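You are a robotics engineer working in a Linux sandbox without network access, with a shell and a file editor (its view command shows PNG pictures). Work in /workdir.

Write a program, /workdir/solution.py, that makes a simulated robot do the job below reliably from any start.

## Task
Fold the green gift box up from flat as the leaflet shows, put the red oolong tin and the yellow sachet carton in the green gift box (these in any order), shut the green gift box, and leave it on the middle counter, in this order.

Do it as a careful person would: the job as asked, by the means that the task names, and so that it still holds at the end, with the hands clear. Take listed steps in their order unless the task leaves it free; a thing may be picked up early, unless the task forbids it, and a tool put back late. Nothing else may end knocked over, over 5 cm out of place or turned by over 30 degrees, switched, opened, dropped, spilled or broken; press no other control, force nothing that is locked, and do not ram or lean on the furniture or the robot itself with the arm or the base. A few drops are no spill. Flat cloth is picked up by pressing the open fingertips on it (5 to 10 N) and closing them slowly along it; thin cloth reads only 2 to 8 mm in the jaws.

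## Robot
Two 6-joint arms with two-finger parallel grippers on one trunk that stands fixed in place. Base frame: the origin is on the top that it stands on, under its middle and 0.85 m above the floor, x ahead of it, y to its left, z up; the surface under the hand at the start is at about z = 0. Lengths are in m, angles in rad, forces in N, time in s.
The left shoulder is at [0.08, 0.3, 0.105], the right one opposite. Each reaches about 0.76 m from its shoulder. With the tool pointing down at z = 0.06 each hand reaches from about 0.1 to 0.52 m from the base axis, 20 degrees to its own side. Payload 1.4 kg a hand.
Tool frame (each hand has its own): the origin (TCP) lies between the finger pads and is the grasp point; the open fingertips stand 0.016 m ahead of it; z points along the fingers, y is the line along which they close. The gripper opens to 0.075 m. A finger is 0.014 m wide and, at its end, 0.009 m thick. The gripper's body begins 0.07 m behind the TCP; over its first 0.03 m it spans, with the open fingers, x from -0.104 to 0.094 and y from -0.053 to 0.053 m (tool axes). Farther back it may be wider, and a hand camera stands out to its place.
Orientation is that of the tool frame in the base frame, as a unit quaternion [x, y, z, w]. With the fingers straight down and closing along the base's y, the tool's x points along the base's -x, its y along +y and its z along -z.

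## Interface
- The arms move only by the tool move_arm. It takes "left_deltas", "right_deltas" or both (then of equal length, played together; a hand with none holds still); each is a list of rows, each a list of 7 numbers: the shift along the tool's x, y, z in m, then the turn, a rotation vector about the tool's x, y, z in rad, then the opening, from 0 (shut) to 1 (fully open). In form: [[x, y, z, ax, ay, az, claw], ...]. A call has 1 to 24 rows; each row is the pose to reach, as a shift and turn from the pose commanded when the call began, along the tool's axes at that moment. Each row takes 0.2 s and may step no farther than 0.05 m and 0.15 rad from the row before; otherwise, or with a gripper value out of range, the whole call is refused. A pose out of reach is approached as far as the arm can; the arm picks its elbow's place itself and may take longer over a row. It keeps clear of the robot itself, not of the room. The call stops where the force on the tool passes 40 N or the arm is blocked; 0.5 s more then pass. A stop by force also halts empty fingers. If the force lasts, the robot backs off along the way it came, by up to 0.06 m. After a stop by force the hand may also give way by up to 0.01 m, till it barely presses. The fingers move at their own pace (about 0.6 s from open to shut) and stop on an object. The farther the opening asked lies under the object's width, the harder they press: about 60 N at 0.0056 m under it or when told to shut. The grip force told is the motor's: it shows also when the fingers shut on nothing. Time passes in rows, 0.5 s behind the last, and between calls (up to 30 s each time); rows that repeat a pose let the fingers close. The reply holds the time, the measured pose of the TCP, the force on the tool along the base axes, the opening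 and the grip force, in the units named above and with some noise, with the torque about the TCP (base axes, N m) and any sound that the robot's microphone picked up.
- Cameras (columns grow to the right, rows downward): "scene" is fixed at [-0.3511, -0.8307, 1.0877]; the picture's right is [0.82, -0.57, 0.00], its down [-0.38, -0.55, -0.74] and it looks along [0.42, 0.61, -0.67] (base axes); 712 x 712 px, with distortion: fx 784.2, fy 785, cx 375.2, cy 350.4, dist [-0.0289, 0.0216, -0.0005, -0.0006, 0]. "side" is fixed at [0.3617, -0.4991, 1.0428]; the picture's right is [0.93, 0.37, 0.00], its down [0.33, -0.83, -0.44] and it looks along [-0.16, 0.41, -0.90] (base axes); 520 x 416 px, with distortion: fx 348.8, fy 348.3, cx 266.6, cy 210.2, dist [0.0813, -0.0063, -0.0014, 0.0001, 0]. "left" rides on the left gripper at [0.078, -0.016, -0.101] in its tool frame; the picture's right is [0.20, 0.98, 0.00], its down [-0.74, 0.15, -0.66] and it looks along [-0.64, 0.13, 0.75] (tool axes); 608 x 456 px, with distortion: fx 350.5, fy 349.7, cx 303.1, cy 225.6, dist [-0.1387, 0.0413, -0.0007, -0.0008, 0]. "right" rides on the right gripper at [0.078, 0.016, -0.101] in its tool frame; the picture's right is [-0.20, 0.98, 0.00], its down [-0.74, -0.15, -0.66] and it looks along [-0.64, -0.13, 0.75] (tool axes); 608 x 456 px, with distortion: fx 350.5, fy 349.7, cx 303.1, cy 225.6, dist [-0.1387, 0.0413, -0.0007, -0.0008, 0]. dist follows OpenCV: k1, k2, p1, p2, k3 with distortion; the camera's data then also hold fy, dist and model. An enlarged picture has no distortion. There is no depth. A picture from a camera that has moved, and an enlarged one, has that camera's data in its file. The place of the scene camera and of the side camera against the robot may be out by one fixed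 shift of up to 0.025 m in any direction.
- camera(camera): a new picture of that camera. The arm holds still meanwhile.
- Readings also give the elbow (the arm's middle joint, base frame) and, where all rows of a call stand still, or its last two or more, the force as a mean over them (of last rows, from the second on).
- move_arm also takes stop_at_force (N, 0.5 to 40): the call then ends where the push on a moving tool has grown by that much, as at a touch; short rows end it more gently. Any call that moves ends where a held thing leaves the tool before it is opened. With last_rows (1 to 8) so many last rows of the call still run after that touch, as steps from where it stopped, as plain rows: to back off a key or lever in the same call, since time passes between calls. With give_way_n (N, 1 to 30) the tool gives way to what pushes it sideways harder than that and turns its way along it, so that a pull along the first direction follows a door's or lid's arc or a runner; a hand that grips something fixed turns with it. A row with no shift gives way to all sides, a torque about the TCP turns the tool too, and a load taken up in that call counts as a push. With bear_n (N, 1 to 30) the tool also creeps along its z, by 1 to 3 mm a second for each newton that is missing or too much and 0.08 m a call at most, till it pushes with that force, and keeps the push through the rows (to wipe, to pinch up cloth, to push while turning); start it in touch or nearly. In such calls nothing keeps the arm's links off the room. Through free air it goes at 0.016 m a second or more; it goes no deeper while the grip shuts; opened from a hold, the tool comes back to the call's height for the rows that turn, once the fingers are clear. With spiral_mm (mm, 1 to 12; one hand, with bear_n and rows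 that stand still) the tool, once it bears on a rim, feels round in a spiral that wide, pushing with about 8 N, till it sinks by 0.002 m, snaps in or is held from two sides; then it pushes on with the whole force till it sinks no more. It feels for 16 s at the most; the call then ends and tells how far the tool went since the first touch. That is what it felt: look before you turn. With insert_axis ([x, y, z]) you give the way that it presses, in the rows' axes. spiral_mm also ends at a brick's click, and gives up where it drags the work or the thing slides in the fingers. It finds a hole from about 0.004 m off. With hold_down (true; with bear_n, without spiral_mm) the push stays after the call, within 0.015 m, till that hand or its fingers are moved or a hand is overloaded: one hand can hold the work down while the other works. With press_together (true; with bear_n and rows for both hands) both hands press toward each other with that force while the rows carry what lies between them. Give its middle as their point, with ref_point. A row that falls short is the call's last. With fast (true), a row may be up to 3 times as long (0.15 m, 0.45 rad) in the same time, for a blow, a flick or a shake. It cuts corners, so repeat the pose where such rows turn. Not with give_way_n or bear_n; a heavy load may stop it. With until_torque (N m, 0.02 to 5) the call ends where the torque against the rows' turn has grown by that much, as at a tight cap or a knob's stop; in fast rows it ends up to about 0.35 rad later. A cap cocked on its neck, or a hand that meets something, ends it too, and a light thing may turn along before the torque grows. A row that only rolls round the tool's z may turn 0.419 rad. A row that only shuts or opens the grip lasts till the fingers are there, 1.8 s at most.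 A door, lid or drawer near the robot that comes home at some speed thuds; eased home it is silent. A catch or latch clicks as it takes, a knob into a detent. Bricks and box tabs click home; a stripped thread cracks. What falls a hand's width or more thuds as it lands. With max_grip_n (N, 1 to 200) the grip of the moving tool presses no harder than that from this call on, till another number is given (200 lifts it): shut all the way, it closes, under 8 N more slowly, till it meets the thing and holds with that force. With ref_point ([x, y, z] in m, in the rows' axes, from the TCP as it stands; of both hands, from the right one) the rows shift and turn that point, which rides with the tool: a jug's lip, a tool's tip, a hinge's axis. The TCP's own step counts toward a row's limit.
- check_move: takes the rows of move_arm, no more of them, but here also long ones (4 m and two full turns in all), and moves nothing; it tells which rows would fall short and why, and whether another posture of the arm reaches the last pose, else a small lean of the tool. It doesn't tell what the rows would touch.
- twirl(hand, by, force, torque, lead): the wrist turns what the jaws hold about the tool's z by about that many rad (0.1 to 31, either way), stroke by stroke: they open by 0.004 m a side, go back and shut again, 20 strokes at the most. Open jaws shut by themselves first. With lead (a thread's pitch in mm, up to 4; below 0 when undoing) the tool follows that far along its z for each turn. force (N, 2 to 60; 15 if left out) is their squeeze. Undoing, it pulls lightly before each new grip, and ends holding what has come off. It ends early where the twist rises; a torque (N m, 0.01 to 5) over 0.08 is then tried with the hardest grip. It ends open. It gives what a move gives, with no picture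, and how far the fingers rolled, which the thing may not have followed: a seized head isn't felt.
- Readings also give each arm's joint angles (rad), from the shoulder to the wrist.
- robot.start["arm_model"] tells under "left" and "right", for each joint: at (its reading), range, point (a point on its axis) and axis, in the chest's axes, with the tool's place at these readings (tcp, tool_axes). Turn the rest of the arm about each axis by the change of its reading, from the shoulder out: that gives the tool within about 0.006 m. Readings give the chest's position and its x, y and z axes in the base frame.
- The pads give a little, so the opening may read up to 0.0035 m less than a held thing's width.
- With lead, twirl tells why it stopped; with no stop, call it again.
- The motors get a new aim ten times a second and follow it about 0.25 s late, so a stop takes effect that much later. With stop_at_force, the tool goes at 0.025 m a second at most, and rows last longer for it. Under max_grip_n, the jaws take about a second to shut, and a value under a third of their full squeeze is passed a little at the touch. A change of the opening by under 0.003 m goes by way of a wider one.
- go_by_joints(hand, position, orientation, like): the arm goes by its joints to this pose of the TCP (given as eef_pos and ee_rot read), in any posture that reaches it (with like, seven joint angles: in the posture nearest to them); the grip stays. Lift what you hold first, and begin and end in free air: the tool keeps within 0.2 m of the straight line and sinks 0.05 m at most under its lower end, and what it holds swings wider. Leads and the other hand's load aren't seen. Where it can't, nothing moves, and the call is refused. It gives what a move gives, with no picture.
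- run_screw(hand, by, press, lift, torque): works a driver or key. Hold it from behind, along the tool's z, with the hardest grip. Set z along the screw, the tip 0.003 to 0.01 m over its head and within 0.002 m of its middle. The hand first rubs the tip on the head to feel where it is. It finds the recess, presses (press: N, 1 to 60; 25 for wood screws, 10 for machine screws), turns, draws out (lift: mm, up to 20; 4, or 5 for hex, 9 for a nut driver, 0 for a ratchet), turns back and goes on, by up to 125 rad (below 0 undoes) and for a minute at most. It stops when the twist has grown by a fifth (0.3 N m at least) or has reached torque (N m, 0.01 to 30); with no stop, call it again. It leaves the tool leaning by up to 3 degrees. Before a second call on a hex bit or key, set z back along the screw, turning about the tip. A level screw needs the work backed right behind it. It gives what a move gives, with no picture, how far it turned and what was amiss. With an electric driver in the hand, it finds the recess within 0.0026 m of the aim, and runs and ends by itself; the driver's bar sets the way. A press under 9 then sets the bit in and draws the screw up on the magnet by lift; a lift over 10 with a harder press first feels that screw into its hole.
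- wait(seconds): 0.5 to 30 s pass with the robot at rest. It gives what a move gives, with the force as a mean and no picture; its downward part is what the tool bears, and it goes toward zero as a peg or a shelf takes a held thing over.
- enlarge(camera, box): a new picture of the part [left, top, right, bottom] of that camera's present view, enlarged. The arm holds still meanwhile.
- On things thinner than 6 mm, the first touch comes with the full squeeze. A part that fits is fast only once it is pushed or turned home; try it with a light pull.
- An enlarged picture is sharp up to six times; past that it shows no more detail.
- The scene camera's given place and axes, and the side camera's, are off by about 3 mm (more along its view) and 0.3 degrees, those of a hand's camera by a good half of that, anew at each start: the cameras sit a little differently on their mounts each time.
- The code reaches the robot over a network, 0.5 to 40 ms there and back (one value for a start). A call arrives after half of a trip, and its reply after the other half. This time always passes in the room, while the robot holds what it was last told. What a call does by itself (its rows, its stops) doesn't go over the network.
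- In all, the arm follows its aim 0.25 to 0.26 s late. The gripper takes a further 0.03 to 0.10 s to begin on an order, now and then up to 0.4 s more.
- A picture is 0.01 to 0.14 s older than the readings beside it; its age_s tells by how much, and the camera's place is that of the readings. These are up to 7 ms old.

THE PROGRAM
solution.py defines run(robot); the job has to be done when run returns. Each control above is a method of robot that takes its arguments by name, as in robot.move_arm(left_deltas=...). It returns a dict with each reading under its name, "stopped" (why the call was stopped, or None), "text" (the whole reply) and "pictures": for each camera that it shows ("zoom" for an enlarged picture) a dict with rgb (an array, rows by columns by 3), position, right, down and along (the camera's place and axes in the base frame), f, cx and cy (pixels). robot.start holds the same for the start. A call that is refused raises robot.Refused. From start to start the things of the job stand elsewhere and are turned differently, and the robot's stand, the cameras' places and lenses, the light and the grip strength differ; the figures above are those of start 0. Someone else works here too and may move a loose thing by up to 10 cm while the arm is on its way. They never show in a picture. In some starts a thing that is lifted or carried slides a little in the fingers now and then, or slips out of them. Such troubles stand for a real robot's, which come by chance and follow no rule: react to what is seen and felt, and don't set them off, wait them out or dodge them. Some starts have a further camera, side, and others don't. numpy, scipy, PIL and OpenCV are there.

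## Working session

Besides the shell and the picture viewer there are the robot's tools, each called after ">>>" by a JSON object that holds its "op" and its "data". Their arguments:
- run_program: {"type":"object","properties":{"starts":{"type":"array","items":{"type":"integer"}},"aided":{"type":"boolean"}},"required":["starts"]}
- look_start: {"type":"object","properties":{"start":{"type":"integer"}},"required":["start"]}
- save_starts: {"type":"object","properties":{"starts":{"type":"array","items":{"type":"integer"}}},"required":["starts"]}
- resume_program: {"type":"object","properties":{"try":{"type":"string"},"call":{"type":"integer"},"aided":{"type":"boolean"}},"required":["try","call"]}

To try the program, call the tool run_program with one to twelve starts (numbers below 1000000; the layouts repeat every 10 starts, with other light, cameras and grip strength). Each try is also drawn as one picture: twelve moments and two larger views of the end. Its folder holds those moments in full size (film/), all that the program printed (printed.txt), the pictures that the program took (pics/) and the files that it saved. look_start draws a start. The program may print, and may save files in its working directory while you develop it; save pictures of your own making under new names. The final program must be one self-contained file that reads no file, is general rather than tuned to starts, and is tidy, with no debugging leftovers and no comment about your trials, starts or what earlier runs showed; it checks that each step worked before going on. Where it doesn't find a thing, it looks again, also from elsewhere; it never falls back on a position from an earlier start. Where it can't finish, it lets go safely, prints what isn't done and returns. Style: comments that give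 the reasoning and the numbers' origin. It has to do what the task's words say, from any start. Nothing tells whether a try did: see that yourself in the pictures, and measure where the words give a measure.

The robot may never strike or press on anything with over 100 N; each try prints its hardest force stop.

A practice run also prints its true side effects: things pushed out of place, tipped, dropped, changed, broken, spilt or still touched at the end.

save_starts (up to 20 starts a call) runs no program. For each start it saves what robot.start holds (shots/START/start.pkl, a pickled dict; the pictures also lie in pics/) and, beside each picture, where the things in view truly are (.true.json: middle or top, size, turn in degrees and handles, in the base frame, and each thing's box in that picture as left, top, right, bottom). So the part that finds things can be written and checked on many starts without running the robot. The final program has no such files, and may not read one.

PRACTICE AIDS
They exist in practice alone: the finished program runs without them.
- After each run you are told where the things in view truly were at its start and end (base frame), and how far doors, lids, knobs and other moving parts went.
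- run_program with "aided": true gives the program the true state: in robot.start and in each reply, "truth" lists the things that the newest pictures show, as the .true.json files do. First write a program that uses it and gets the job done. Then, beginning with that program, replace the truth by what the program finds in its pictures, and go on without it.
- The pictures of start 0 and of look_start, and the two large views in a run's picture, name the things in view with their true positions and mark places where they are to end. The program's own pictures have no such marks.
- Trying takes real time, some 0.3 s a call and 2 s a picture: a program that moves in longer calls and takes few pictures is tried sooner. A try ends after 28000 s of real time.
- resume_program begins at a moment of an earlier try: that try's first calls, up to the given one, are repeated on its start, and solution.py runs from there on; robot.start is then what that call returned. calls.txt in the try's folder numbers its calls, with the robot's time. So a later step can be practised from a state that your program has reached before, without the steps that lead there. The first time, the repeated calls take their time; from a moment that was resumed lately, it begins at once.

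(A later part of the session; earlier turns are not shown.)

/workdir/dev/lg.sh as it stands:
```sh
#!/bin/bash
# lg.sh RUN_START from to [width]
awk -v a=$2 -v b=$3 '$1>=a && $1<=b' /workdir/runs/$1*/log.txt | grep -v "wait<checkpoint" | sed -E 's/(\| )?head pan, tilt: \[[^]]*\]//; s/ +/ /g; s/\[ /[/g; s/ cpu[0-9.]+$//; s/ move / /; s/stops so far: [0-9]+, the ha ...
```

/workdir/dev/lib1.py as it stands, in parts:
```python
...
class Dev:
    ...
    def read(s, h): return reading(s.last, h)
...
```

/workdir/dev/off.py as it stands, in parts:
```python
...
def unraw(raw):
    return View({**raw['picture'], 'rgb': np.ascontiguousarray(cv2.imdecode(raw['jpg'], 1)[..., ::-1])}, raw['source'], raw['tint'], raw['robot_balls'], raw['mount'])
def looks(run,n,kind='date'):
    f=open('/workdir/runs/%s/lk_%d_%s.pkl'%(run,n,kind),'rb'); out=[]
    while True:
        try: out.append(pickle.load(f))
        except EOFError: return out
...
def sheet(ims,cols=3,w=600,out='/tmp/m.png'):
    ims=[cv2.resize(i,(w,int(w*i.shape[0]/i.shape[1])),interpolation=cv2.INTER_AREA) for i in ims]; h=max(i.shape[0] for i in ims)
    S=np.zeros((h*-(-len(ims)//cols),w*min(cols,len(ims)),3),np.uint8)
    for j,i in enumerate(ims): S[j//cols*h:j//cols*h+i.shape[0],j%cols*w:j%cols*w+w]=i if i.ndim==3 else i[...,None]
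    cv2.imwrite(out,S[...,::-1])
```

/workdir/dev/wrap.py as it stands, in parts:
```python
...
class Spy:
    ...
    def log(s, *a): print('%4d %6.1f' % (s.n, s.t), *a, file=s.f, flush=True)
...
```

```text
truly, at the start (base frame, m): green gift box middle [0.064, 0.15, 0.002], turned -80.0 degrees; red oolong tin middle [0.26, 0.398, 0.009], turned 19.0 degrees; green gift box inside top [0.068, 0.15, 0.003], turned -80.0 degrees; yellow sachet carton middle [0.242, -0.176, 0.009], turned 88.0 degrees; middle counter top [0.18, 0.07, 0.0], turned -90.0 degrees; green gift box left lid wing middle [0.208, 0.27, 0.002], turned to 0.0 degrees (shut 90.0, open 0.0); green gift box tuck flap middle [0.3, 0.19, 0.002], turned to -0.0 degrees (shut 90.0, open 0.0); green gift box lid middle [0.224, 0.177, 0.002], turned to -0.0 degrees (shut 90.0, open 0.0); green gift box left back ear middle [0.126, 0.264, 0.002], turned to 0.0 degrees (shut 90.0, open 0.0); gift box leaflet middle [0.451, 0.119, 0.133], turned -91.0 degrees; green gift box back wall middle [0.145, 0.163, 0.002], turned to -0.0 degrees (shut 90.0, open 0.0); green gift box right lid wing middle [0.24, 0.084, 0.002], turned to 0.0 degrees (shut 90.0, open 0.0); green gift box left outer wall middle [0.045, 0.262, 0.002], turned to -0.0 degrees (shut 90.0, open 0.0); green gift box left wall top middle [0.039, 0.295, 0.002], turned to -0.0 degrees (shut 90.0, open 0.0); green gift box left inner wall middle [0.034, 0.328, 0.002], turned to -0.0 degrees (shut 90.0, open 0.0); green gift box right back ear middle [0.161, 0.062, 0.002], turned to 0.0 degrees (shut 90.0, open 0.0)
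truly, at the end (base frame, m): green gift box middle [0.236, -0.05, 0.053], turned 166.0 degrees; red oolong tin middle [0.26, 0.398, 0.009], turned 19.0 degrees; green gift box inside top [0.235, -0.052, 0.049], turned 166.0 degrees; yellow sachet carton middle [0.12, -0.081, 0.108], turned 76.0 degrees; middle counter top [0.18, 0.07, 0.0], turned -90.0 degrees; green gift box right front ear middle [0.151, -0.06, 0.082], turned to 89.4 degrees (shut 90.0, open 0.0); green gift box right wall top middle [0.143, -0.091, 0.053], turned to 91.9 degrees (shut 90.0, open 0.0); green gift box right outer wall middle [0.147, -0.061, 0.053], turned to 89.6 degrees (shut 90.0, open 0.0); green gift box right inner wall middle [0.154, -0.063, 0.053], turned to 87.4 degrees (shut 90.0, open 0.0); green gift box right back ear middle [0.151, -0.06, 0.024], turned to 89.4 degrees (shut 90.0, open 0.0); green gift box front wall middle [0.229, -0.08, 0.105], turned to 89.2 degrees (shut 90.0, open 0.0); green gift box right lid wing middle [0.118, -0.136, 0.002], turned to 1.0 degrees (shut 90.0, open 0.0); green gift box back wall middle [0.229, -0.08, 0.002], turned to 90.3 degrees (shut 90.0, open 0.0); green gift box lid middle [0.21, -0.158, 0.002], turned to 0.5 degrees (shut 90.0, open 0.0); green gift box tuck flap middle [0.193, -0.226, 0.021], turned to 41.0 degrees (shut 90.0, open 0.0); green gift box left front ear middle [0.307, -0.098, 0.082], turned to 89.4 degrees (shut 90.0, open 0.0)
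truly, parts that move: green gift box left lid wing turns from 90 (shut) to 0 (open) degrees: 0 at the start, -0.7 to 4.2 on the way, 0.8 at the end; green gift box tuck flap turns from 90 (shut) to 0 (open) degrees: -0 at the start, -0 to 90.2 on the way, 41 at the end; green gift box lid turns from 90 (shut) to 0 (open) degrees: -0 at the start, -2.1 to 11.4 on the way, 0.5 at the end; green gift box left back ear turns from 90 (shut) to 0 (open) degrees: 0 at the start, -30.8 to 145.8 on the way, 89.4 at the end; green gift box back wall turns from 90 (shut) to 0 (open) degrees: -0 at the start, -0 to 149.2 on the way, 90.3 at the end; green gift box right lid wing turns from 90 (shut) to 0 (open) degrees: 0 at the start, -1.3 to 1.5 on the way, 1 at the end; green gift box left outer wall turns from 90 (shut) to 0 (open) degrees: -0 at the start, -0.1 to 89.9 on the way, 89.6 at the end; green gift box left wall top turns from 90 (shut) to 0 (open) degrees: -0 at the start, -0 to 98.9 on the way, 83.9 at the end
Starting afresh after break_top: the box is not as it was
Starting afresh after pack: the box is not as it was
Starting afresh after pack: the box is not as it was
Starting afresh after pack: the box is not as it was
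Starting afresh after pack: the box is not as it was
Starting afresh after pack: the box is not as it was
Starting afresh after pack: the box is not as it was
halt too many troubles
36 steps; last ! packcarton@687 ! missing 3 cpu 215 MB 228

start 139: the program ran to its end; ended at 1186 s after 653 calls; force stops 0; side effects: none; picture: runs/089_start139/film.png
truly, at the start (base frame, m): green gift box middle [0.133, 0.069, 0.002], turned -102.0 degrees; red oolong tin middle [0.289, 0.321, 0.009], turned 114.0 degrees; green gift box inside top [0.137, 0.068, 0.003], turned -102.0 degrees; yellow sachet carton middle [0.372, -0.156, 0.009], turned 23.0 degrees; middle counter top [0.23, 0.02, 0.0], turned -90.0 degrees; gift box leaflet middle [0.504, 0.117, 0.133], turned -90.0 degrees; green gift box left lid wing middle [0.311, 0.128, 0.002], turned to 0.0 degrees (shut 90.0, open 0.0); green gift box left back ear middle [0.233, 0.153, 0.002], turned to 0.0 degrees (shut 90.0, open 0.0); green gift box left inner wall middle [0.17, 0.246, 0.002], turned to -0.0 degrees (shut 90.0, open 0.0); green gift box left wall top middle [0.163, 0.213, 0.002], turned to -0.0 degrees (shut 90.0, open 0.0); green gift box left outer wall middle [0.156, 0.18, 0.002], turned to -0.0 degrees (shut 90.0, open 0.0); green gift box right lid wing middle [0.273, -0.057, 0.002], turned to 0.0 degrees (shut 90.0, open 0.0); green gift box tuck flap middle [0.367, 0.02, 0.002], turned to -0.0 degrees (shut 90.0, open 0.0); green gift box lid middle [0.292, 0.035, 0.002], turned to -0.0 degrees (shut 90.0, open 0.0); green gift box back wall middle [0.213, 0.052, 0.002], turned to -0.0 degrees (shut 90.0, open 0.0); green gift box right back ear middle [0.191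, -0.048, 0.002], turned to 0.0 degrees (shut 90.0, open 0.0)
truly, at the end (base frame, m): green gift box middle [0.256, -0.023, 0.002], turned -108.0 degrees; red oolong tin middle [0.263, -0.027, 0.029], turned 71.0 degrees; yellow sachet carton middle [0.268, -0.021, 0.012], turned 72.0 degrees; middle counter top [0.23, 0.02, 0.0], turned -90.0 degrees; green gift box right back ear middle [0.258, -0.108, 0.03], turned to 89.5 degrees (shut 90.0, open 0.0); green gift box right wall top middle [0.231, -0.099, 0.063], turned to 86.3 degrees (shut 90.0, open 0.0); green gift box right outer wall middle [0.23, -0.102, 0.032], turned to 89.6 degrees (shut 90.0, open 0.0); green gift box right inner wall middle [0.233, -0.096, 0.033], turned to 93.0 degrees (shut 90.0, open 0.0); green gift box right lid wing middle [0.236, -0.088, 0.038], turned to 101.6 degrees (shut 90.0, open 0.0); green gift box left wall top middle [0.281, 0.053, 0.063], turned to 85.5 degrees (shut 90.0, open 0.0); green gift box left front ear middle [0.253, 0.062, 0.031], turned to 89.4 degrees (shut 90.0, open 0.0); green gift box left outer wall middle [0.282, 0.056, 0.032], turned to 89.6 degrees (shut 90.0, open 0.0); gift box leaflet middle [0.504, 0.117, 0.133], turned -90.0 degrees; green gift box left inner wall middle [0.28, 0.049, 0.033], turned to 93.8 degrees (shut 90.0, open 0.0); green gift box right front ear middle [0.203, -0.09, 0.031], turned to 89.4 degrees (shut 90.0, open 0.0); green gift box left back ear middle [0.308, 0.044, 0.03], turned to 89.5 degrees (shut 90.0, open 0.0)
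truly, parts that move: green gift box left lid wing turns from 90 (shut) to 0 (open) degrees: 0 at the start, -0.3 to 172 on the way, 101 at the end; green gift box left back ear turns from 90 (shut) to 0 (open) degrees: 0 at the start, -27.8 to 140.2 on the way, 89.5 at the end; green gift box left inner wall turns from 90 (shut) to 0 (open) degrees: -0 at the start, -7 to 110.5 on the way, 93.8 at the end; green gift box left wall top turns from 90 (shut) to 0 (open) degrees: -0 at the start, -0 to 98.8 on the way, 85.5 at the end; green gift box left outer wall turns from 90 (shut) to 0 (open) degrees: -0 at the start, -0 to 90.3 on the way, 89.6 at the end; green gift box right lid wing turns from 90 (shut) to 0 (open) degrees: 0 at the start, -1.5 to 172 on the way, 101.6 at the end; green gift box tuck flap turns from 90 (shut) to 0 (open) degrees: -0 at the start, -0 to 115 on the way, 88.2 at the end; green gift box lid turns from 90 (shut) to 0 (open) degrees: -0 at the start, -1.5 to 91.4 on the way, 91.4 at the end
Starting afresh after break_top: the box is not as it was
Starting afresh after break_top: the box is not as it was
33 steps; last fold_w-1@588 shut_lid@619 None@652 missing 0 cpu 142 MB 227
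```

```bash
cd /workdir; cat > dev/steps.sh <<'P'
#!/bin/bash
for d in /workdir/runs/$1*; do echo "== ${d##*start}: $(grep -E "======|TROUBLE" $d/log.txt | sed -E 's/^ *([0-9]+) +[0-9.]+ ====== /\1:/; s/ cpu [0-9]+//; s/^ *[0-9]+ +[0-9.]+ TROUBLE (.{0,40}).*/!!\1/' | tr '\n' ' ')"; done
P
chmod +x dev/steps.sh; dev/steps.sh 089_start13[4-9]; dev/lg.sh 089_start137 0 75 200
```

```text
== 134: 41:set_aside carton 60:lift_tuck 82:lift_tuck 96:lift_tuck 110:lift_tuck 124:lift_tuck 138:lift_tuck 152:lift_tuck 166:lift_tuck 178:raise_lid 206:lift_front 227:lift_front 241:fold_back 265:break_top 1 303:fold_ear 1 back 324:fold_ear 1 front 335:raise_side 1 358:set_back_upright 1 368:roll_side 1 390:break_top -1 428:fold_ear -1 back 450:fold_ear -1 front 464:raise_side -1 483:roll_side -1 507:seat_tab -1 516:pack carton 539:pack tin 560:fold_wing 1 586:fold_wing -1 616:shut_lid 647:None 
== 135: 32:set_aside carton 49:pull_back 60:lift_tuck 81:lift_tuck 93:raise_lid 121:lift_front 142:lift_front 157:fold_back 182:break_top 1 219:fold_ear 1 back 241:fold_ear 1 front 256:raise_side 1 272:set_back_upright 1 282:set_back_upright 1 292:roll_side 1 308:roll_side 1 324:roll_side 1 340:roll_side 1 356:roll_side 1 372:roll_side 1 388:roll_side 1 404:roll_side 1 420:roll_side 1 436:roll_side 1 452:roll_side 1 
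== 136: 41:set_aside carton 58:pull_back 68:lift_tuck 91:lift_tuck 103:raise_lid 131:lift_front 153:lift_front 167:fold_back 192:break_top 1 230:fold_ear 1 back 251:fold_ear 1 front 262:raise_side 1 278:set_back_upright 1 288:roll_side 1 310:break_top -1 349:fold_ear -1 back 370:fold_ear -1 front 381:raise_side -1 401:roll_side -1 425:pack carton 448:pack tin 470:fold_wing 1 493:fold_wing -1 523:shut_lid !!the box is not as it was shut_lid:2126>a 550:shut_lid 570:None 
== 137: 38:set_aside carton !!the carton does not keep still set_aside 71:set_aside carton !!the carton does not keep still set_aside 101:set_aside carton !!the carton does not keep still set_aside 133:set_aside carton !!the carton does not keep still set_aside 165:set_aside carton !!the carton does not keep still set_aside 196:set_aside carton !!the carton does not keep still set_aside 227:set_aside carton !!the carton does not keep still set_aside 
== 138: 34:set_aside carton 50:pull_back 60:lift_tuck 82:lift_tuck 94:raise_lid 122:lift_front 144:lift_front 157:lift_front 171:fold_back 196:break_top 1 !!the box is not as it was break_top:1802> 216:break_top 1 252:fold_ear 1 back 273:fold_ear 1 front 284:raise_side 1 300:set_back_upright 1 310:roll_side 1 332:break_top -1 371:fold_ear -1 back 394:fold_ear -1 front 406:fold_ear -1 back 417:raise_side -1 440:roll_side -1 464:seat_tab -1 474:pack carton !!the box is not as it was pack:2048>appro 511:pack carton !!the box is not as it was pack:2048>appro 552:pack carton !!the box is not as it was pack:2048>appro 595:pack carton !!the box is not as it was pack:2048>appro 642:pack carton !!the box is not as it was pack:2048>appro 687:pack carton !!the box is not as it was pack:2048>appro 
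== 139: 34:set_aside tin 50:set_aside carton 73:pull_back 84:lift_tuck 106:lift_tuck 118:raise_lid 146:lift_front 167:lift_front 181:fold_back 205:break_top 1 !!the box is not as it was break_top:1802> 225:break_top 1 261:fold_ear 1 back 282:fold_ear 1 front 293:fold_ear 1 back 304:fold_ear 1 front 315:raise_side 1 331:set_back_upright 1 341:roll_side 1 363:break_top -1 !!the box is not as it was break_top:1803> 402:break_top -1 430:fold_ear -1 back 451:fold_ear -1 front 465:fold_ear -1 back 476:raise_side -1 495:roll_side -1 520:pack carton 542:pack tin 563:fold_wing 1 588:fold_wing -1 619:shut_lid 652:None 
 0 0.0 FIND_B[sc] fit 0.95 box [108.5 134.3 2.6] err [12.5 7.3 0.6]
 0 0.0 LEAFLET None []
 1 3.1 get_bearings l1 F[0 0 0] w75.2 g0 
 2 4.6 get_bearings r5 F[3 -1 1] w74.8 g0 
 3 7.9 face<get_bearings l12 F[2 0 2] w75.2 g0 
 4 7.9 CALIBR[le] fit 0.93 box [104.4 127.3 2.5] err [8.4 0.3 0.5]
 5 14.6 face<get_bearings l24 F[-1 2 -2] w75.2 g0 
 6 18.6 face<get_bearings l17 F[4 1 1] w75.2 g0 
 7 18.6 CALIBR[le] fit 0.64 box [104.4 127.3 2.5] err [8.4 0.3 0.5]
 8 18.6 U[sc] fit 0.75 box [104.4 126. 2.5] err [8.4 -1. 0.5]
 9 25.0 face<get_bearings l24 F[-2 2 -3] w75.2 g0 
 10 30.3 face<get_bearings l24 F[-1 3 -3] w75.2 g0 
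 11 30.3 CALIBR[le] fit 0.85 box [105. 125.2 2.5] err [9. -1.8 0.5]
 12 36.3 face<get_bearings l23 F[-1 4 -3] w75.2 g0 
 13 36.3 CALIBR[le] fit 0.78 box [105.1 126.5 2.5] err [9.1 -0.5 0.5]
 14 42.4 face<get_bearings l24 F[1 -2 2] w75.2 g0 
 15 46.8 face<get_bearings l19 F[0 -2 2] w75.2 g0 
 16 46.8 CALIBR[le] fit 0.84 box [105. 126.6 2.5] err [9. -0.4 0.5]
 17 50.5 face<get_bearings l11 F[-2 0 -2] w75.2 g0 
 18 50.5 CALIBR[le] fit 0.88 box [104.7 127.6 2.4] err [8.7 0.6 0.4] tR 4(-0) iR -5(-0)
 19 52.9 face<get_bearings l6 F[2 -2 2] w75.2 g0 
 20 52.9 CALIBR[le] fit 0.72 box [104.2 128.2 2.5] err [8.2 1.2 0.5] tR 5(-0) iR -6(-0)
 21 56.9 travel<park<get_bearings l15 F[-6 -2 -2] w75.2 g0 
 22 61.2 face<get_bearings r16 F[-5 -4 -2] w74.8 g0 
 23 61.2 CALIBR[ri] fit 0.82 box [102.3 128.4 2.5] err [6.3 1.4 0.5] tR 5(-0) iR -6(-0)
 24 63.9 face<get_bearings r6 F[5 4 2] w74.8 g0 
 25 63.9 CALIBR[ri] fit 0.93 box [102.5 128.3 2.5] err [6.5 1.3 0.5] tR 5(-0) iR -6(-0)
 26 67.7 face<get_bearings r12 F[1 5 2] w74.8 g0 
 27 67.7 CALIBR[ri] fit 0.76 box [102.5 128.6 2.6] err [6.5 1.6 0.6] tR 7(-0) iR -7(-0)
 28 73.7 face<get_bearings r24 F[0 6 2] w74.8 g0 
 29 77.4 face<get_bearings r16 F[-1 4 1] w74.8 g0 
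 30 77.4 CALIBR[ri] fit 0.75 box [102.3 129.1 2.5] err [6.3 2.1 0.5] tR 7(-0) iR -8(-0)
 31 81.0 face<get_bearings r11 F[1 4 1] w74.8 g0 
 32 81.0 CALIBR[ri] fit 0.75 box [102.9 127.8 2.6] err [6.9 0.8 0.6] tR 7(-0) iR -8(-0)
 33 84.6 face<get_bearings r12 F[-1 -5 -2] w74.8 g0 
 34 84.6 CALIBR[ri] fit 0.79 box [102.8 127.4 2.6] err [6.8 0.4 0.6] tR 7(-0) iR -8(-0!)
 35 90.3 travel<park<get_bearings r24 F[6 -1 1] w74.8 g0 
 36 90.3 U[sc] fit 0.85 box [102.3 126.1 2.5] err [6.3 -0.9 0.5] tR 8(-0) iR -8(-0)
 37 90.3 LEAFLET (412, np.float64(-32.0), np.float64(396.0)) [(399.5, 193.0)]
 37 90.3 ITEM tin sc (array([301.8, 437.4, 8.5]), 6) ('true', array([297., 433., 9.]), 2.0, 0)
 37 90.3 ITEM carton sc (array([200.7, -143.3, 8.5]), 10) ('true', array([194., -140., 9.]), 16.0, 0)
 38 94.4 ====== set_aside carton cpu 18
 39 94.4 ITEM carton sc (array([200.9, -141.3, 8.5]), 12) ('true', array([194., -140., 9.]), 16.0, 0)
 40 95.7 travel<park<pick<set_aside l2 F[3 -2 1] w75.2 g0 
 41 98.3 travel<pick<set_aside r9 F[3 2 2] w74.8 g0 
 43 98.3 ITEM carton risc (array([133.5, -151.6, 8.5]), 14) ('true', array([194., -140., 9.]), 16.0, 0)
 44 100.5 travel<pick<set_aside r3 F[2 3 1] w74.8 g0 
 46 100.5 ITEM carton risc None ('true', array([194., -140., 9.]), 16.0, 0)
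 47 100.5 ITEM carton risc None ('true', array([194., -140., 9.]), 16.0, 0)
 49 100.5 ITEM carton risc None ('true', array([194., -140., 9.]), 16.0, 0)
 50 105.5 face<locate<pick<set_aside l12 F[3 1 2] w75.2 g0 
 52 105.5 ITEM carton lesc (array([175.1, -128.6, 8.5]), 104) ('true', array([194., -140., 9.]), 16.0, 0)
 53 112.1 travel<pick<set_aside r21 F[-1 0 2] w74.8 g0 
 55 112.1 ITEM carton risc (array([195.7, -138.8, 8.5]), 16) ('true', array([194., -140., 9.]), 16.0, 0)
 56 118.5 travel<pick<set_aside r20 F[4 2 1] w74.8 g0 
 58 118.5 ITEM carton risc (array([135.2, -153.8, 8.5]), 16) ('true', array([194., -140., 9.]), 16.0, 0)
 58 118.5 TROUBLE the carton does not keep still set_aside:2019>pick:1981
 59 120.9 wait wait<let_go<recover<recover 
 60 121.6 let_go<recover<recover l1 F[2 2 2] w75.2 g0 
 61 123.6 withdraw<let_go<recover<recover l7 F[0 -2 -2] w75.2 g0 
 62 124.3 let_go<recover<recover r1 F[3 2 1] w74.8 g0 
 63 126.2 withdraw<let_go<recover<recover r7 F[1 0 -2] w74.8 g0 
 64 129.1 travel<park<let_go<recover<recover l11 F[-2 -1 -1] w75.2 g0 
 65 131.7 travel<park<let_go<recover<recover r10 F[-7 0 -2] w74.8 g0 
 66 136.4 face<recover<recover r19 F[0 5 2] w74.8 g0 
 69 136.4 U[scleri] fit 0.88 box [102.6 127.8 2.4] err [6.6 0.8 0.4] tR 8(-0) iR -8(-0)
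 70 141.8 travel<park<recover<recover r19 F[-3 2 1] w74.8 g0 
 71 142.8 ====== set_aside carton cpu 28
 72 142.8 ITEM carton sc (array([199. , -142.4, 8.5]), 10) ('true', array([194., -140., 9.]), 16.0, 0)
 73 145.8 travel<pick<set_aside r9 F[2 2 2] w74.8 g0 
 75 145.8 ITEM carton risc (array([126.5, -148.7, 8.5]), 6) ('true', array([194., -140., 9.]), 16.0, 0)
```

```bash
cd /workdir; python3 - <<'P'
exec(open('dev/off.py').read())
ims=[]
for run,n in (('089_start137',43),('089_start137',55)):
    L=looks(run,n,'item')[0]
    for r in L['views']:
        v=unraw(r); ims+= [v.rgb, np.uint8(255*v.colour['carton'])]
sheet(ims,4,420)
P
```

```text
(no output)
```

View /tmp/m.png

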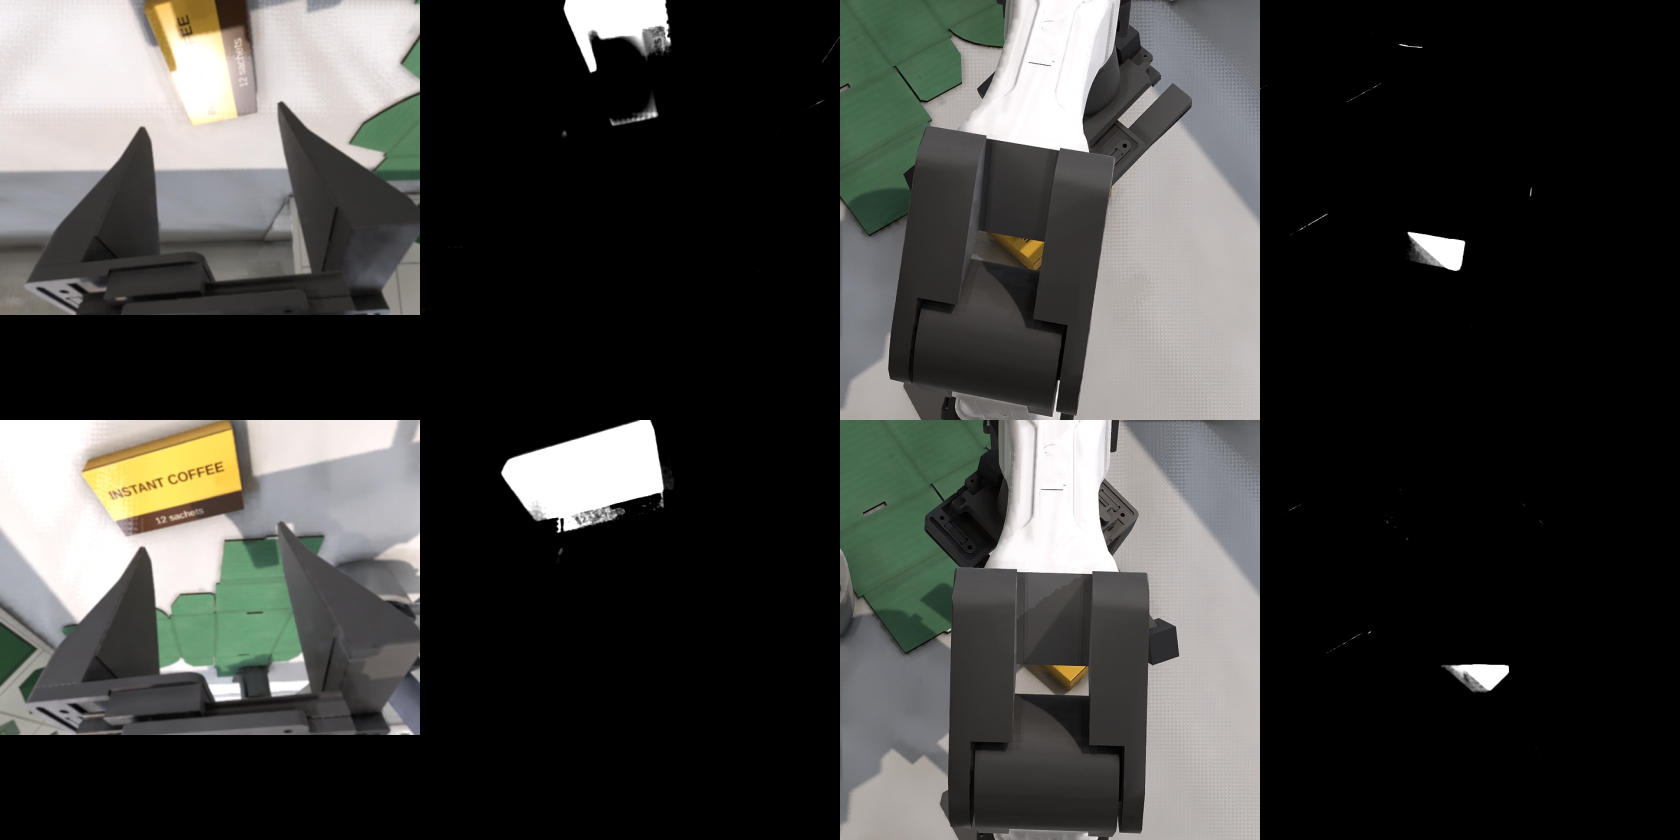

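```bash
cd /workdir; dev/lg.sh 089_start135 157 324 230 | grep -E "U\[|\{|=====" | cut -c1-200
```

```text
 157 301.6 ====== fold_back cpu 43
 161 309.9 U[scri] fit 0.85 box [214.2 43. -28.6] err [0.2 -0. 0.4] F 84 B 38 tuck 52 feL -7 feR -7
 164 314.2 shut_on_card<pinch<fold_back r5 F[-2 3 0] w1.6 g59 {lid-0}
 165 319.6 fold_back r24 F[1 0 5] w1.6 g59 {box243,61,4 B119}
 166 321.4 fold_back r5 F[-2 -1 11] w1.6 g59 {box248,64,4 B136}
 167 321.4 U[sc] fit 0.85 box [249. 63.9 4.6] err [1. -0.1 0.6] F 84 B 131(136) lid 9(-0!) tuck 47(51) feL -7 feR -7
 168 323.9 travel<approach<fold_back l8 F[5 -2 1] w0.2 g45 {box251,63,3^1}
 170 323.9 U[scle] fit 0.90 box [251.6 63.1 3.5] err [0.6 0.1 0.5] TILT1 F 84 B 137 tuck 49 feL -7 feR -7
 173 329.4 withdraw<release<fold_back r8 F[1 3 1] w27.6 g0 {box230,48,-4^6 B114 lid3 wR3}
 174 331.7 fold_back l9 F[6 0 5] w0.2 g45 {box222,44,-2^1 B132 beR-8 wR-0}
 176 342.2 fold_back l17 F[1 -1 -3] w0.2 g45 {B118 beR-1 wR2}
 177 347.6 travel<park<fold_back r24 F[-5 0 -2] w27.6 g0 {box218,47,0 F79 B78}
 181 352.9 U[scle] fit 0.92 box [219.3 46.5 -0.5] err [1.3 -0.5 -0.5] F 78 B 79 tuck 50 feL -7 feR -8
 182 355.3 ====== break_top 1 cpu 48
 186 364.5 U[scri] fit 0.90 box [219.7 47.2 -0.2] err [1.7 0.2 -0.2] F 77 B 78 tuck 49 feL -7 feR -7
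 190 371.2 hold_front<break_top r10 F[-3 -3 1] w2.6 g59 {box246,-38,0 F88}
 191 371.2 U[sc] fit 0.88 box [247.4 -37.1 -0.5] err [1.4 0.9 -0.5] F 88 B 76 tuck 49 feL -8 feR -7
 192 373.7 withdraw<release<holder<lift_edge<break_top r8 F[-2 2 -2] w28.4 g0 {F83}
 197 383.5 U[scri] fit 0.90 box [247.2 -37.9 -0.6] err [0.2 0.1 -0.6] F 84 B 75 tuck 51 feL -9 feR -7
 203 388.6 U[scle] fit 0.92 box [246.9 -37.3 -0.6] err [-0.1 -0.3 0.4] F 84 B 75 tuck 51 feL -9 feR -7
 208 399.8 lift_edge<break_top l22 F[-2 8 1] w0.2 g45 {tL38 iL15}
 210 406.3 lift_edge<break_top l12 F[0 -1 -3] w0.2 g45 {tL18 iL0}
 212 406.3 U[scle] fit 0.90 box [247.5 -37.2 -0.3] err [0.5 0.8 -0.3] F 84 B 75 tuck 52 feL -9 oL -3(0) tL 22(18) feR -7
 215 411.0 U[sclele] fit 0.92 box [247.2 -37.4 -0.2] err [0.2 0.6 -0.2] F 83 B 75 tuck 52 feL -7 oL -3(0) tL 28(18!) iL -7(0) feR -8
 218 413.8 U[sclelele] fit 0.92 box [247.2 -37.3 -0.2] err [0.2 0.7 -0.2] F 84 B 75 tuck 52 feL -8 tL 29(18!) iL -9(0!) feR -8
 219 415.7 ====== fold_ear 1 back cpu 57
 224 424.3 U[scri] fit 0.86 box [247.9 -37. -0.3] err [0.9 1. -0.3] F 82 B 75 tuck 52 feL -7 tL 28(18!) iL -8(0!) feR -8
 227 428.6 shut_on_card<pinch<hold_front<fold_ear r5 F[2 2 1] w2.4 g59 {box250,-37,0 B75}
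 228 430.1 hold_front<fold_ear r5 F[-1 -2 6] w2.4 g59 {F88}
 229 430.1 U[sc] fit 0.88 box [250.4 -38.3 -0.6] err [0.4 0.7 0.4] F 87 B 75 tuck 52 feL -7 tL 28(18!) iL -8(0!) feR -8
 233 437.7 U[scle] fit 0.86 box [250.3 -37.7 -0.4] err [0.3 1.3 0.6] F 87 B 75 tuck 52 feL -7 tL 28(18!) iL -8(0!) feR -8
 236 443.9 fold_ear l15 F[-2 4 -1] w0.2 g46 {beL149}
 238 452.2 fold_ear l11 F[-1 -1 -4] w0.2 g45 {beL86}
 240 452.2 U[scle] fit 0.88 box [249.1 -37.5 -0. ] err [0.1 1.5 -0. ] F 87 B 73 tuck 52 feL -7 beL 86 tL 26(18!) iL -9(0!) feR -8 wR -3(1)
 241 454.0 ====== fold_ear 1 front cpu 61
 244 459.1 U[scle] fit 0.88 box [249.6 -37.7 -0. ] err [0.6 1.3 -0. ] F 87 B 73 tuck 52 feL -7 beL 87 tL 27(18!) iL -8(0) feR -8 wR -4(1)
 247 464.9 fold_ear l13 F[-3 5 0] w0.2 g45 {feL132}
 249 473.2 fold_ear l11 F[-1 0 -4] w0.2 g45 {feL78}
 252 476.8 U[scle] fit 0.90 box [249.6 -37.5 0.1] err [0.6 1.5 0.1] F 87 B 73 tuck 51 feL 84(78) beL 87 tL 27(18!) iL -8(0) feR -8
 255 479.1 U[sclele] fit 0.89 box [249.4 -38.1 0.1] err [0.4 0.9 0.1] F 87 B 73 tuck 51 feL 77 beL 87 tL 27(18!) iL -8(0) feR -8 iR 4(0)
 256 480.6 ====== raise_side 1 cpu 63
 259 484.1 U[scle] fit 0.88 box [249.3 -38.2 0. ] err [0.3 0.8 0. ] F 87 B 72 tuck 51 feL 77 beL 86 wL -3(0) tL 27(18!) iL -7(0) feR -8 wR -3(1) iR 3
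 262 488.1 raise_side l5 F[-1 7 -1] w74.7 g1 {B72}
 263 491.8 raise_side l16 F[4 -1 2] w17.6 g0 {oL12 tL62 iL12}
 264 493.9 raise_side l8 F[-4 4 0] w1.8 g59 {oL5 tL72}
 265 498.1 raise_side l18 F[-2 6 -7] w1.8 g59 {feL89 oL85 tL4 iL-7}
 267 505.3 raise_side l6 F[0 -6 2] w1.8 g59 {feL86 oL57 tL26 iL2}
 268 507.2 raise_side l7 F[-2 1 -3] w52.0 g0 {oL46}
 271 509.2 U[scle] fit 0.82 box [248.4 -36.5 0.2] err [0.4 0.5 0.2] TILT1 F 87 B 72 tuck 51 feL 77(84) beL 86 oL 46 tL 29(24) feR -8 iR 3
 272 510.8 ====== set_back_upright 1 cpu 65
 275 515.9 U[scle] fit 0.92 box [248.5 -36.1 0.3] err [1.5 0.9 0.3] TILT1 F 87 B 72 tuck 52 feL 77(84) beL 86 oL 45 tL 29(24) feR -8
 277 522.5 set_back_upright l24 F[6 0 0] w0.0 g46 {box247,-37,1^2 wL5}
 278 525.8 set_back_upright l14 F[0 -2 -4] w0.0 g45 {box247,-37,1 B78 wL2}
 281 527.9 U[scle] fit 0.92 box [247.7 -36.7 0.7] err [0.7 0.3 -0.3] F 88 B 78 tuck 51 feL 83 beL 87 oL 43 tL 30(24) iL -4(1) feR -8
 282 529.3 ====== set_back_upright 1 cpu 67
 285 531.8 U[scle] fit 0.93 box [246.8 -36.9 0.7] err [-0.2 0.1 -0.3] F 88 B 78 tuck 51 feL 83 beL 87 oL 43 tL 31(24) iL -4(1) feR -8
 287 537.4 set_back_upright l20 F[6 -1 2] w0.0 g45 {wL4}
 288 540.8 set_back_upright l14 F[1 -1 -2] w0.0 g46 {wL2}
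 289 543.2 face<inspect<set_back_upright l6 F[5 -2 3] w0.0 g45 {oL44}
 291 543.2 U[scle] fit 0.90 box [247.1 -36.9 0.8] err [0.1 1.1 -0.2] F 88 B 78 tuck 51 feL 83 beL 88 oL 43 tL 32(24) iL -6(1) feR -8 iR 3
 292 544.7 ====== roll_side 1 cpu 69
 295 550.2 U[scle] fit 0.88 box [246.8 -37.2 0.7] err [0.8 0.8 -0.3] F 88 B 78 tuck 50 feL 83 beL 88 oL 44 tL 32(24) iL -6(1) feR -8
 297 556.8 roll_side l22 F[-2 3 2] w40.4 g1 {feL89 oL86 tL72 iL46}
 298 559.0 roll_side l6 F[0 4 2] w31.8 g1 {beL95 oL90 iL71}
 299 560.4 roll_side l4 F[0 5 2] w28.3 g1 {tL67 iL91}
 300 562.3 roll_side l7 F[-3 -2 5] w8.2 g59 {beL90 iL114}
 301 563.4 roll_side l3 F[-2 0 21] w8.2 g59 {box248,-40,0}
 302 566.1 roll_side l7 F[0 2 10] w9.3 g6 {tL62 iL118}
 303 567.4 roll_side l4 F[0 -3 -3] w24.1 g0 {tL59 iL114}
 304 569.1 roll_side l6 F[1 0 -4] w56.1 g0 {feL85 beL84 oL51 tL38 iL68}
 307 571.3 U[scle] fit 0.93 box [247.6 -38.4 0.4] err [0.6 0.6 0.4] F 88 B 78 tuck 50 feL 83 beL 88(84) oL 52 tL 59(38!) iL 46(68!) feR -8 iR 3
 308 573.0 ====== roll_side 1 cpu 71
 311 577.1 U[scle] fit 0.91 box [247.3 -38.7 0.3] err [0.3 0.3 0.3] F 88 B 78 tuck 50 feL 83 beL 88(84) oL 52 tL 59(38!) iL 46(68!) feR -8
 313 581.9 roll_side l15 F[-1 5 0] w46.2 g1 {feL89 beL89 oL88}
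 314 584.1 roll_side l6 F[-1 6 0] w31.8 g0 {tL53 iL92}
 315 585.9 roll_side l4 F[-2 5 0] w28.4 g1 {tL57 iL102}
 316 587.8 roll_side l7 F[-1 -6 5] w8.4 g48 {iL122}
 319 592.2 roll_side l4 F[2 0 -4] w24.2 g1 {tL52 iL117}
 320 594.0 roll_side l6 F[-1 0 -4] w56.3 g0 {feL85 beL84 oL52 tL38 iL72}
 323 595.7 U[scle] fit 0.88 box [247.1 -39.6 0.1] err [0.1 -0.6 0.1] F 89 B 77 tuck 50 feL 83 beL 88(84) oL 52 tL 41(38) iL 68(72) feR -8
 324 597.2 ====== roll_side 1 cpu 73
```

```bash
cd /workdir; for d in runs/087_start12* runs/089_start13*; do r=${d#runs/}; n=$(grep "====== fold_back" $d/log.txt | head -1 | awk '{print $1}'); m=$(grep "====== break_top" $d/log.txt | head -1 | awk '{print $1}'); [ -z "$n" ] && continue; echo -n "${r##*start}: "; dev/lg.sh $r $((n+7)) $m 330 | grep -E "fold_back [lr]|release<fold_back|U\[.*le\]|park<fold_back" | grep -E "\{|U\[|release" | tail -n +2| sed -E 's/^ *[0-9]+ [0-9.]+ //; s/withdraw<release<fold_back/REL/; s/(travel<park<)?fold_back //; s/ w[0-9.]+ g[0-9]+//; s/U\[[a-z]+\] fit [0-9.]+ box \[[^]]*\] err \[([^]]*)\].* B ([0-9()!]+).*/U(\1|B\2)/; s/ (be[LR]|fe[LR]|w[LR]|lid|tuck)-?[0-9]+//g; s/\{(be[LR]|fe[LR]|w[LR]|lid|tuck)-?[0-9]+\}//; s/stopped.*left the tool/LEFT/' | tr '\n' ';' | cut -c1-330; echo; done
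```

```text
120: r5 F[-1 -2 6] {B136};U(-10.5 2.5 -0.2|B136);REL r8 F[1 3 0] ;l7 F[3 7 23] {B144};l17 F[0 0 -2] {beL-16 oR-3};r24 F[-5 1 -1] {F76 B89};U(-8.9 1.8 -0.1|B90);

121: r24 F[1 0 6] {box239,66,3 B119};r5 F[0 0 6] {B136};travel<approach<l8 F[-1 1 2] {box243,66,2};U(5.6 -0.9 0.6|B136);REL r8 F[-1 2 1] {F76 B133};l9 F[5 8 24] {B144};l17 F[0 -1 -3] ;r24 F[-7 0 -2] {B89};U(6.2 -1.1 -0.3|B90);

122: r24 F[-1 -1 6] {box249,63,4^1 B118};r5 F[-1 0 8] {box254,64,4^1 B136};U(-3.2 1.1 0. |B137);REL r8 F[2 3 -1] {B133};l7 F[5 8 21] {B143};l17 F[1 -1 -4] {box251,63,4};r24 F[-6 0 -2] {F77 B87};U(-2.9 0.8 -0.5|B89);

123: r24 F[0 0 4] {box232,63,5 B118};r5 F[-1 1 7] {box242,63,3 B136};U(9.8 0.5 0.4|B137);approach<l1 F[-4 2 -2] {box245,62,2^1};REL r8 F[0 4 1] ;l7 F[5 8 24] {B143};l17 F[0 -1 -2] {box240,62,3};r24 F[-6 0 -3] {F76 B88};U(9.6 0.2 0.4|B90);

124: r24 F[2 1 4] {box249,60,2 B118 oR0};r5 F[1 1 3] {B136};travel<approach<l9 F[1 1 0] {box252,61,3};U(-6.3 0.6 -0.3|B136);REL r8 F[1 3 2] {F77};l7 F[4 9 21] {B144};l17 F[1 -1 -2] {beL-12 oR-3};r24 F[-5 0 -2] {B88};U(-5.2 1.7 0.2|B88);

125: r24 F[-1 1 7] {box239,67,5^1 B119};r5 F[0 -2 9] {box246,68,4^1 B136};U(3.8 -4.3 0.2|B137);approach<l1 F[-5 1 -2] {box250,68,3^1};REL r8 F[0 2 2] ;l7 F[5 7 22] {B144};l17 F[-1 -1 -3] {box247,67,4};r24 F[-5 0 -2] {F75 B89};U(3.6 -4.1 -0.3|B90);

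126: r5 F[0 0 6] {box243,68,4 B136};U(3.7 -6.1 0. |B137);REL r8 F[0 4 1] ;l7 F[5 8 21] {B143};l17 F[0 -1 -2] {beL-12 oR-3};r24 F[-6 2 -2] {F78 B88};U(5.2 -4.6 -0.5|B89);

127: r5 F[1 0 7] {box254,63,4 B136};U(-3.8 -2. -0.2|B137);l7 F[4 -1 2] {box257,62,3^1};REL r8 F[0 4 0] ;l7 F[4 8 22] {B143};l17 F[2 -1 -3] {box252,62,4^1};r24 F[-7 1 -3] {F75 B88};U(-3.4 -1.4 -0.7|B89);

128: r5 F[-2 -2 6] {box218,62,13 B136};U(5.3 -1.4 0.2|B137);REL r8 F[1 4 1] ;l7 F[3 10 23] {B145};l17 F[0 -1 -3] {beL-18 oR-3};r24 F[-5 -1 -3] {F76 B90};U(5.9 -0.4 0.3|B90);

129: r24 F[0 0 6] {box244,62,4 B119};r5 F[-1 1 7] {box250,63,3 B136};U(-1.8 1.7 0.3|B137);REL r8 F[0 4 1] ;l7 F[4 9 23] {B143};l17 F[-1 -1 -2] ;r24 F[-6 0 -2] {F78 B88};U(-1. 1.1 0.3|B89);

130: r24 F[1 0 5] {box246,59,3 B118 oR0};r5 F[0 0 7] {box252,61,3 B136};U(-4. 2.3 -0.5|B137);REL r8 F[-1 2 1] ;l7 F[5 9 22] {B144};l17 F[1 0 -3] {beL-13 oR-3};r24 F[-6 0 -3] {F76 B88};U(-2.5 2.7 -0.2|B89);

131: r24 F[2 0 3] {box240,64,4 B118};r5 F[0 -1 8] {box245,67,4 B136};travel<approach<l8 F[5 -1 1] {box249,66,3^1};U(2.6 2.1 -0.8|B136);REL r8 F[0 3 1] {B130};l8 F[4 6 21] {B143};l17 F[0 -2 -3] {box243,65,4};r24 F[-6 1 -3] {F77 B87};U(2.5 -0.6 -0.4|B89);

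132: r5 F[0 0 6] {B136};travel<approach<l9 F[2 -2 2] {box251,63,3};U(-4.1 -1.4 -0.2|B136);REL r8 F[0 2 1] ;l7 F[5 10 24] {B144};l17 F[1 0 -3] {beL-15 oR-3};r24 F[-7 0 -2] {F77 B89};U(-2.1 0.5 0.3|B90);

133: r24 F[-1 -1 6] {box243,59,3^1 B119};r5 F[-2 -1 7] {box247,60,4 B136};travel<approach<l8 F[4 -1 1] {box251,59,2^1};U(1.2 2.5 0.6|B136);REL r8 F[0 3 1] ;l7 F[4 8 23] {B143};l17 F[0 0 -3] ;r24 F[-5 0 -2] {F75 B88};U(2.2 2.4 0.3|B89);

134: r24 F[1 1 6] {box254,62,3^1 B118};r5 F[-2 0 6] {B136};travel<approach<l9 F[5 -1 1] {box259,63,3^1};U(-10.1 -3.2 -0.1|B137);REL r8 F[1 4 0] {F76};l7 F[4 8 22] {B143};l17 F[0 -1 -4] {box255,62,4};r24 F[-6 0 -3] {B88};U(-8.8 -2.1 -0.1|B89);

135: r24 F[1 0 5] {box243,61,4 B119};r5 F[-2 -1 11] {box248,64,4 B136};travel<approach<l8 F[5 -2 1] {box251,63,3^1};U(0.6 0.1 0.5|B137);REL r8 F[1 3 1] {box230,48,-4^6 B114};l9 F[6 0 5] {box222,44,-2^1 B132};l17 F[1 -1 -3] {B118};r24 F[-5 0 -2] {box218,47,0 F79 B78};U(1.3 -0.5 -0.5|B79);

136: r5 F[0 0 6] {B135};U(1. -0.4 0.5|B136);REL r8 F[0 2 1] ;l7 F[5 9 22] {B143};l17 F[0 -1 -3] {box236,63,3^1 oR-3};r24 F[-6 0 -1] {F75 B88};U(3. 1.7 0.4|B89);

138: r24 F[1 2 4] {box213,66,8^2 B118};r5 F[-1 0 8] {box219,66,13^3 B136};U(2.8 1.4 0.1|B137);REL r8 F[1 3 2] {box218,63,13 B131};l7 F[1 8 24] {B143};l17 F[0 -1 -3] {box214,62,14};r24 F[-6 0 -2] {F77 B88};U(2.1 0. 0.1|B88);

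139: r5 F[-1 0 7] {B136};U(-2.7 -3.5 0.1|B137);REL r8 F[1 3 0] ;l7 F[4 6 24] {B143};l17 F[0 -1 -3] {box246,64,4^1 oR-3};r24 F[-6 1 -3] {F78 B88};U(-2.6 -3.2 -0.2|B88);
```

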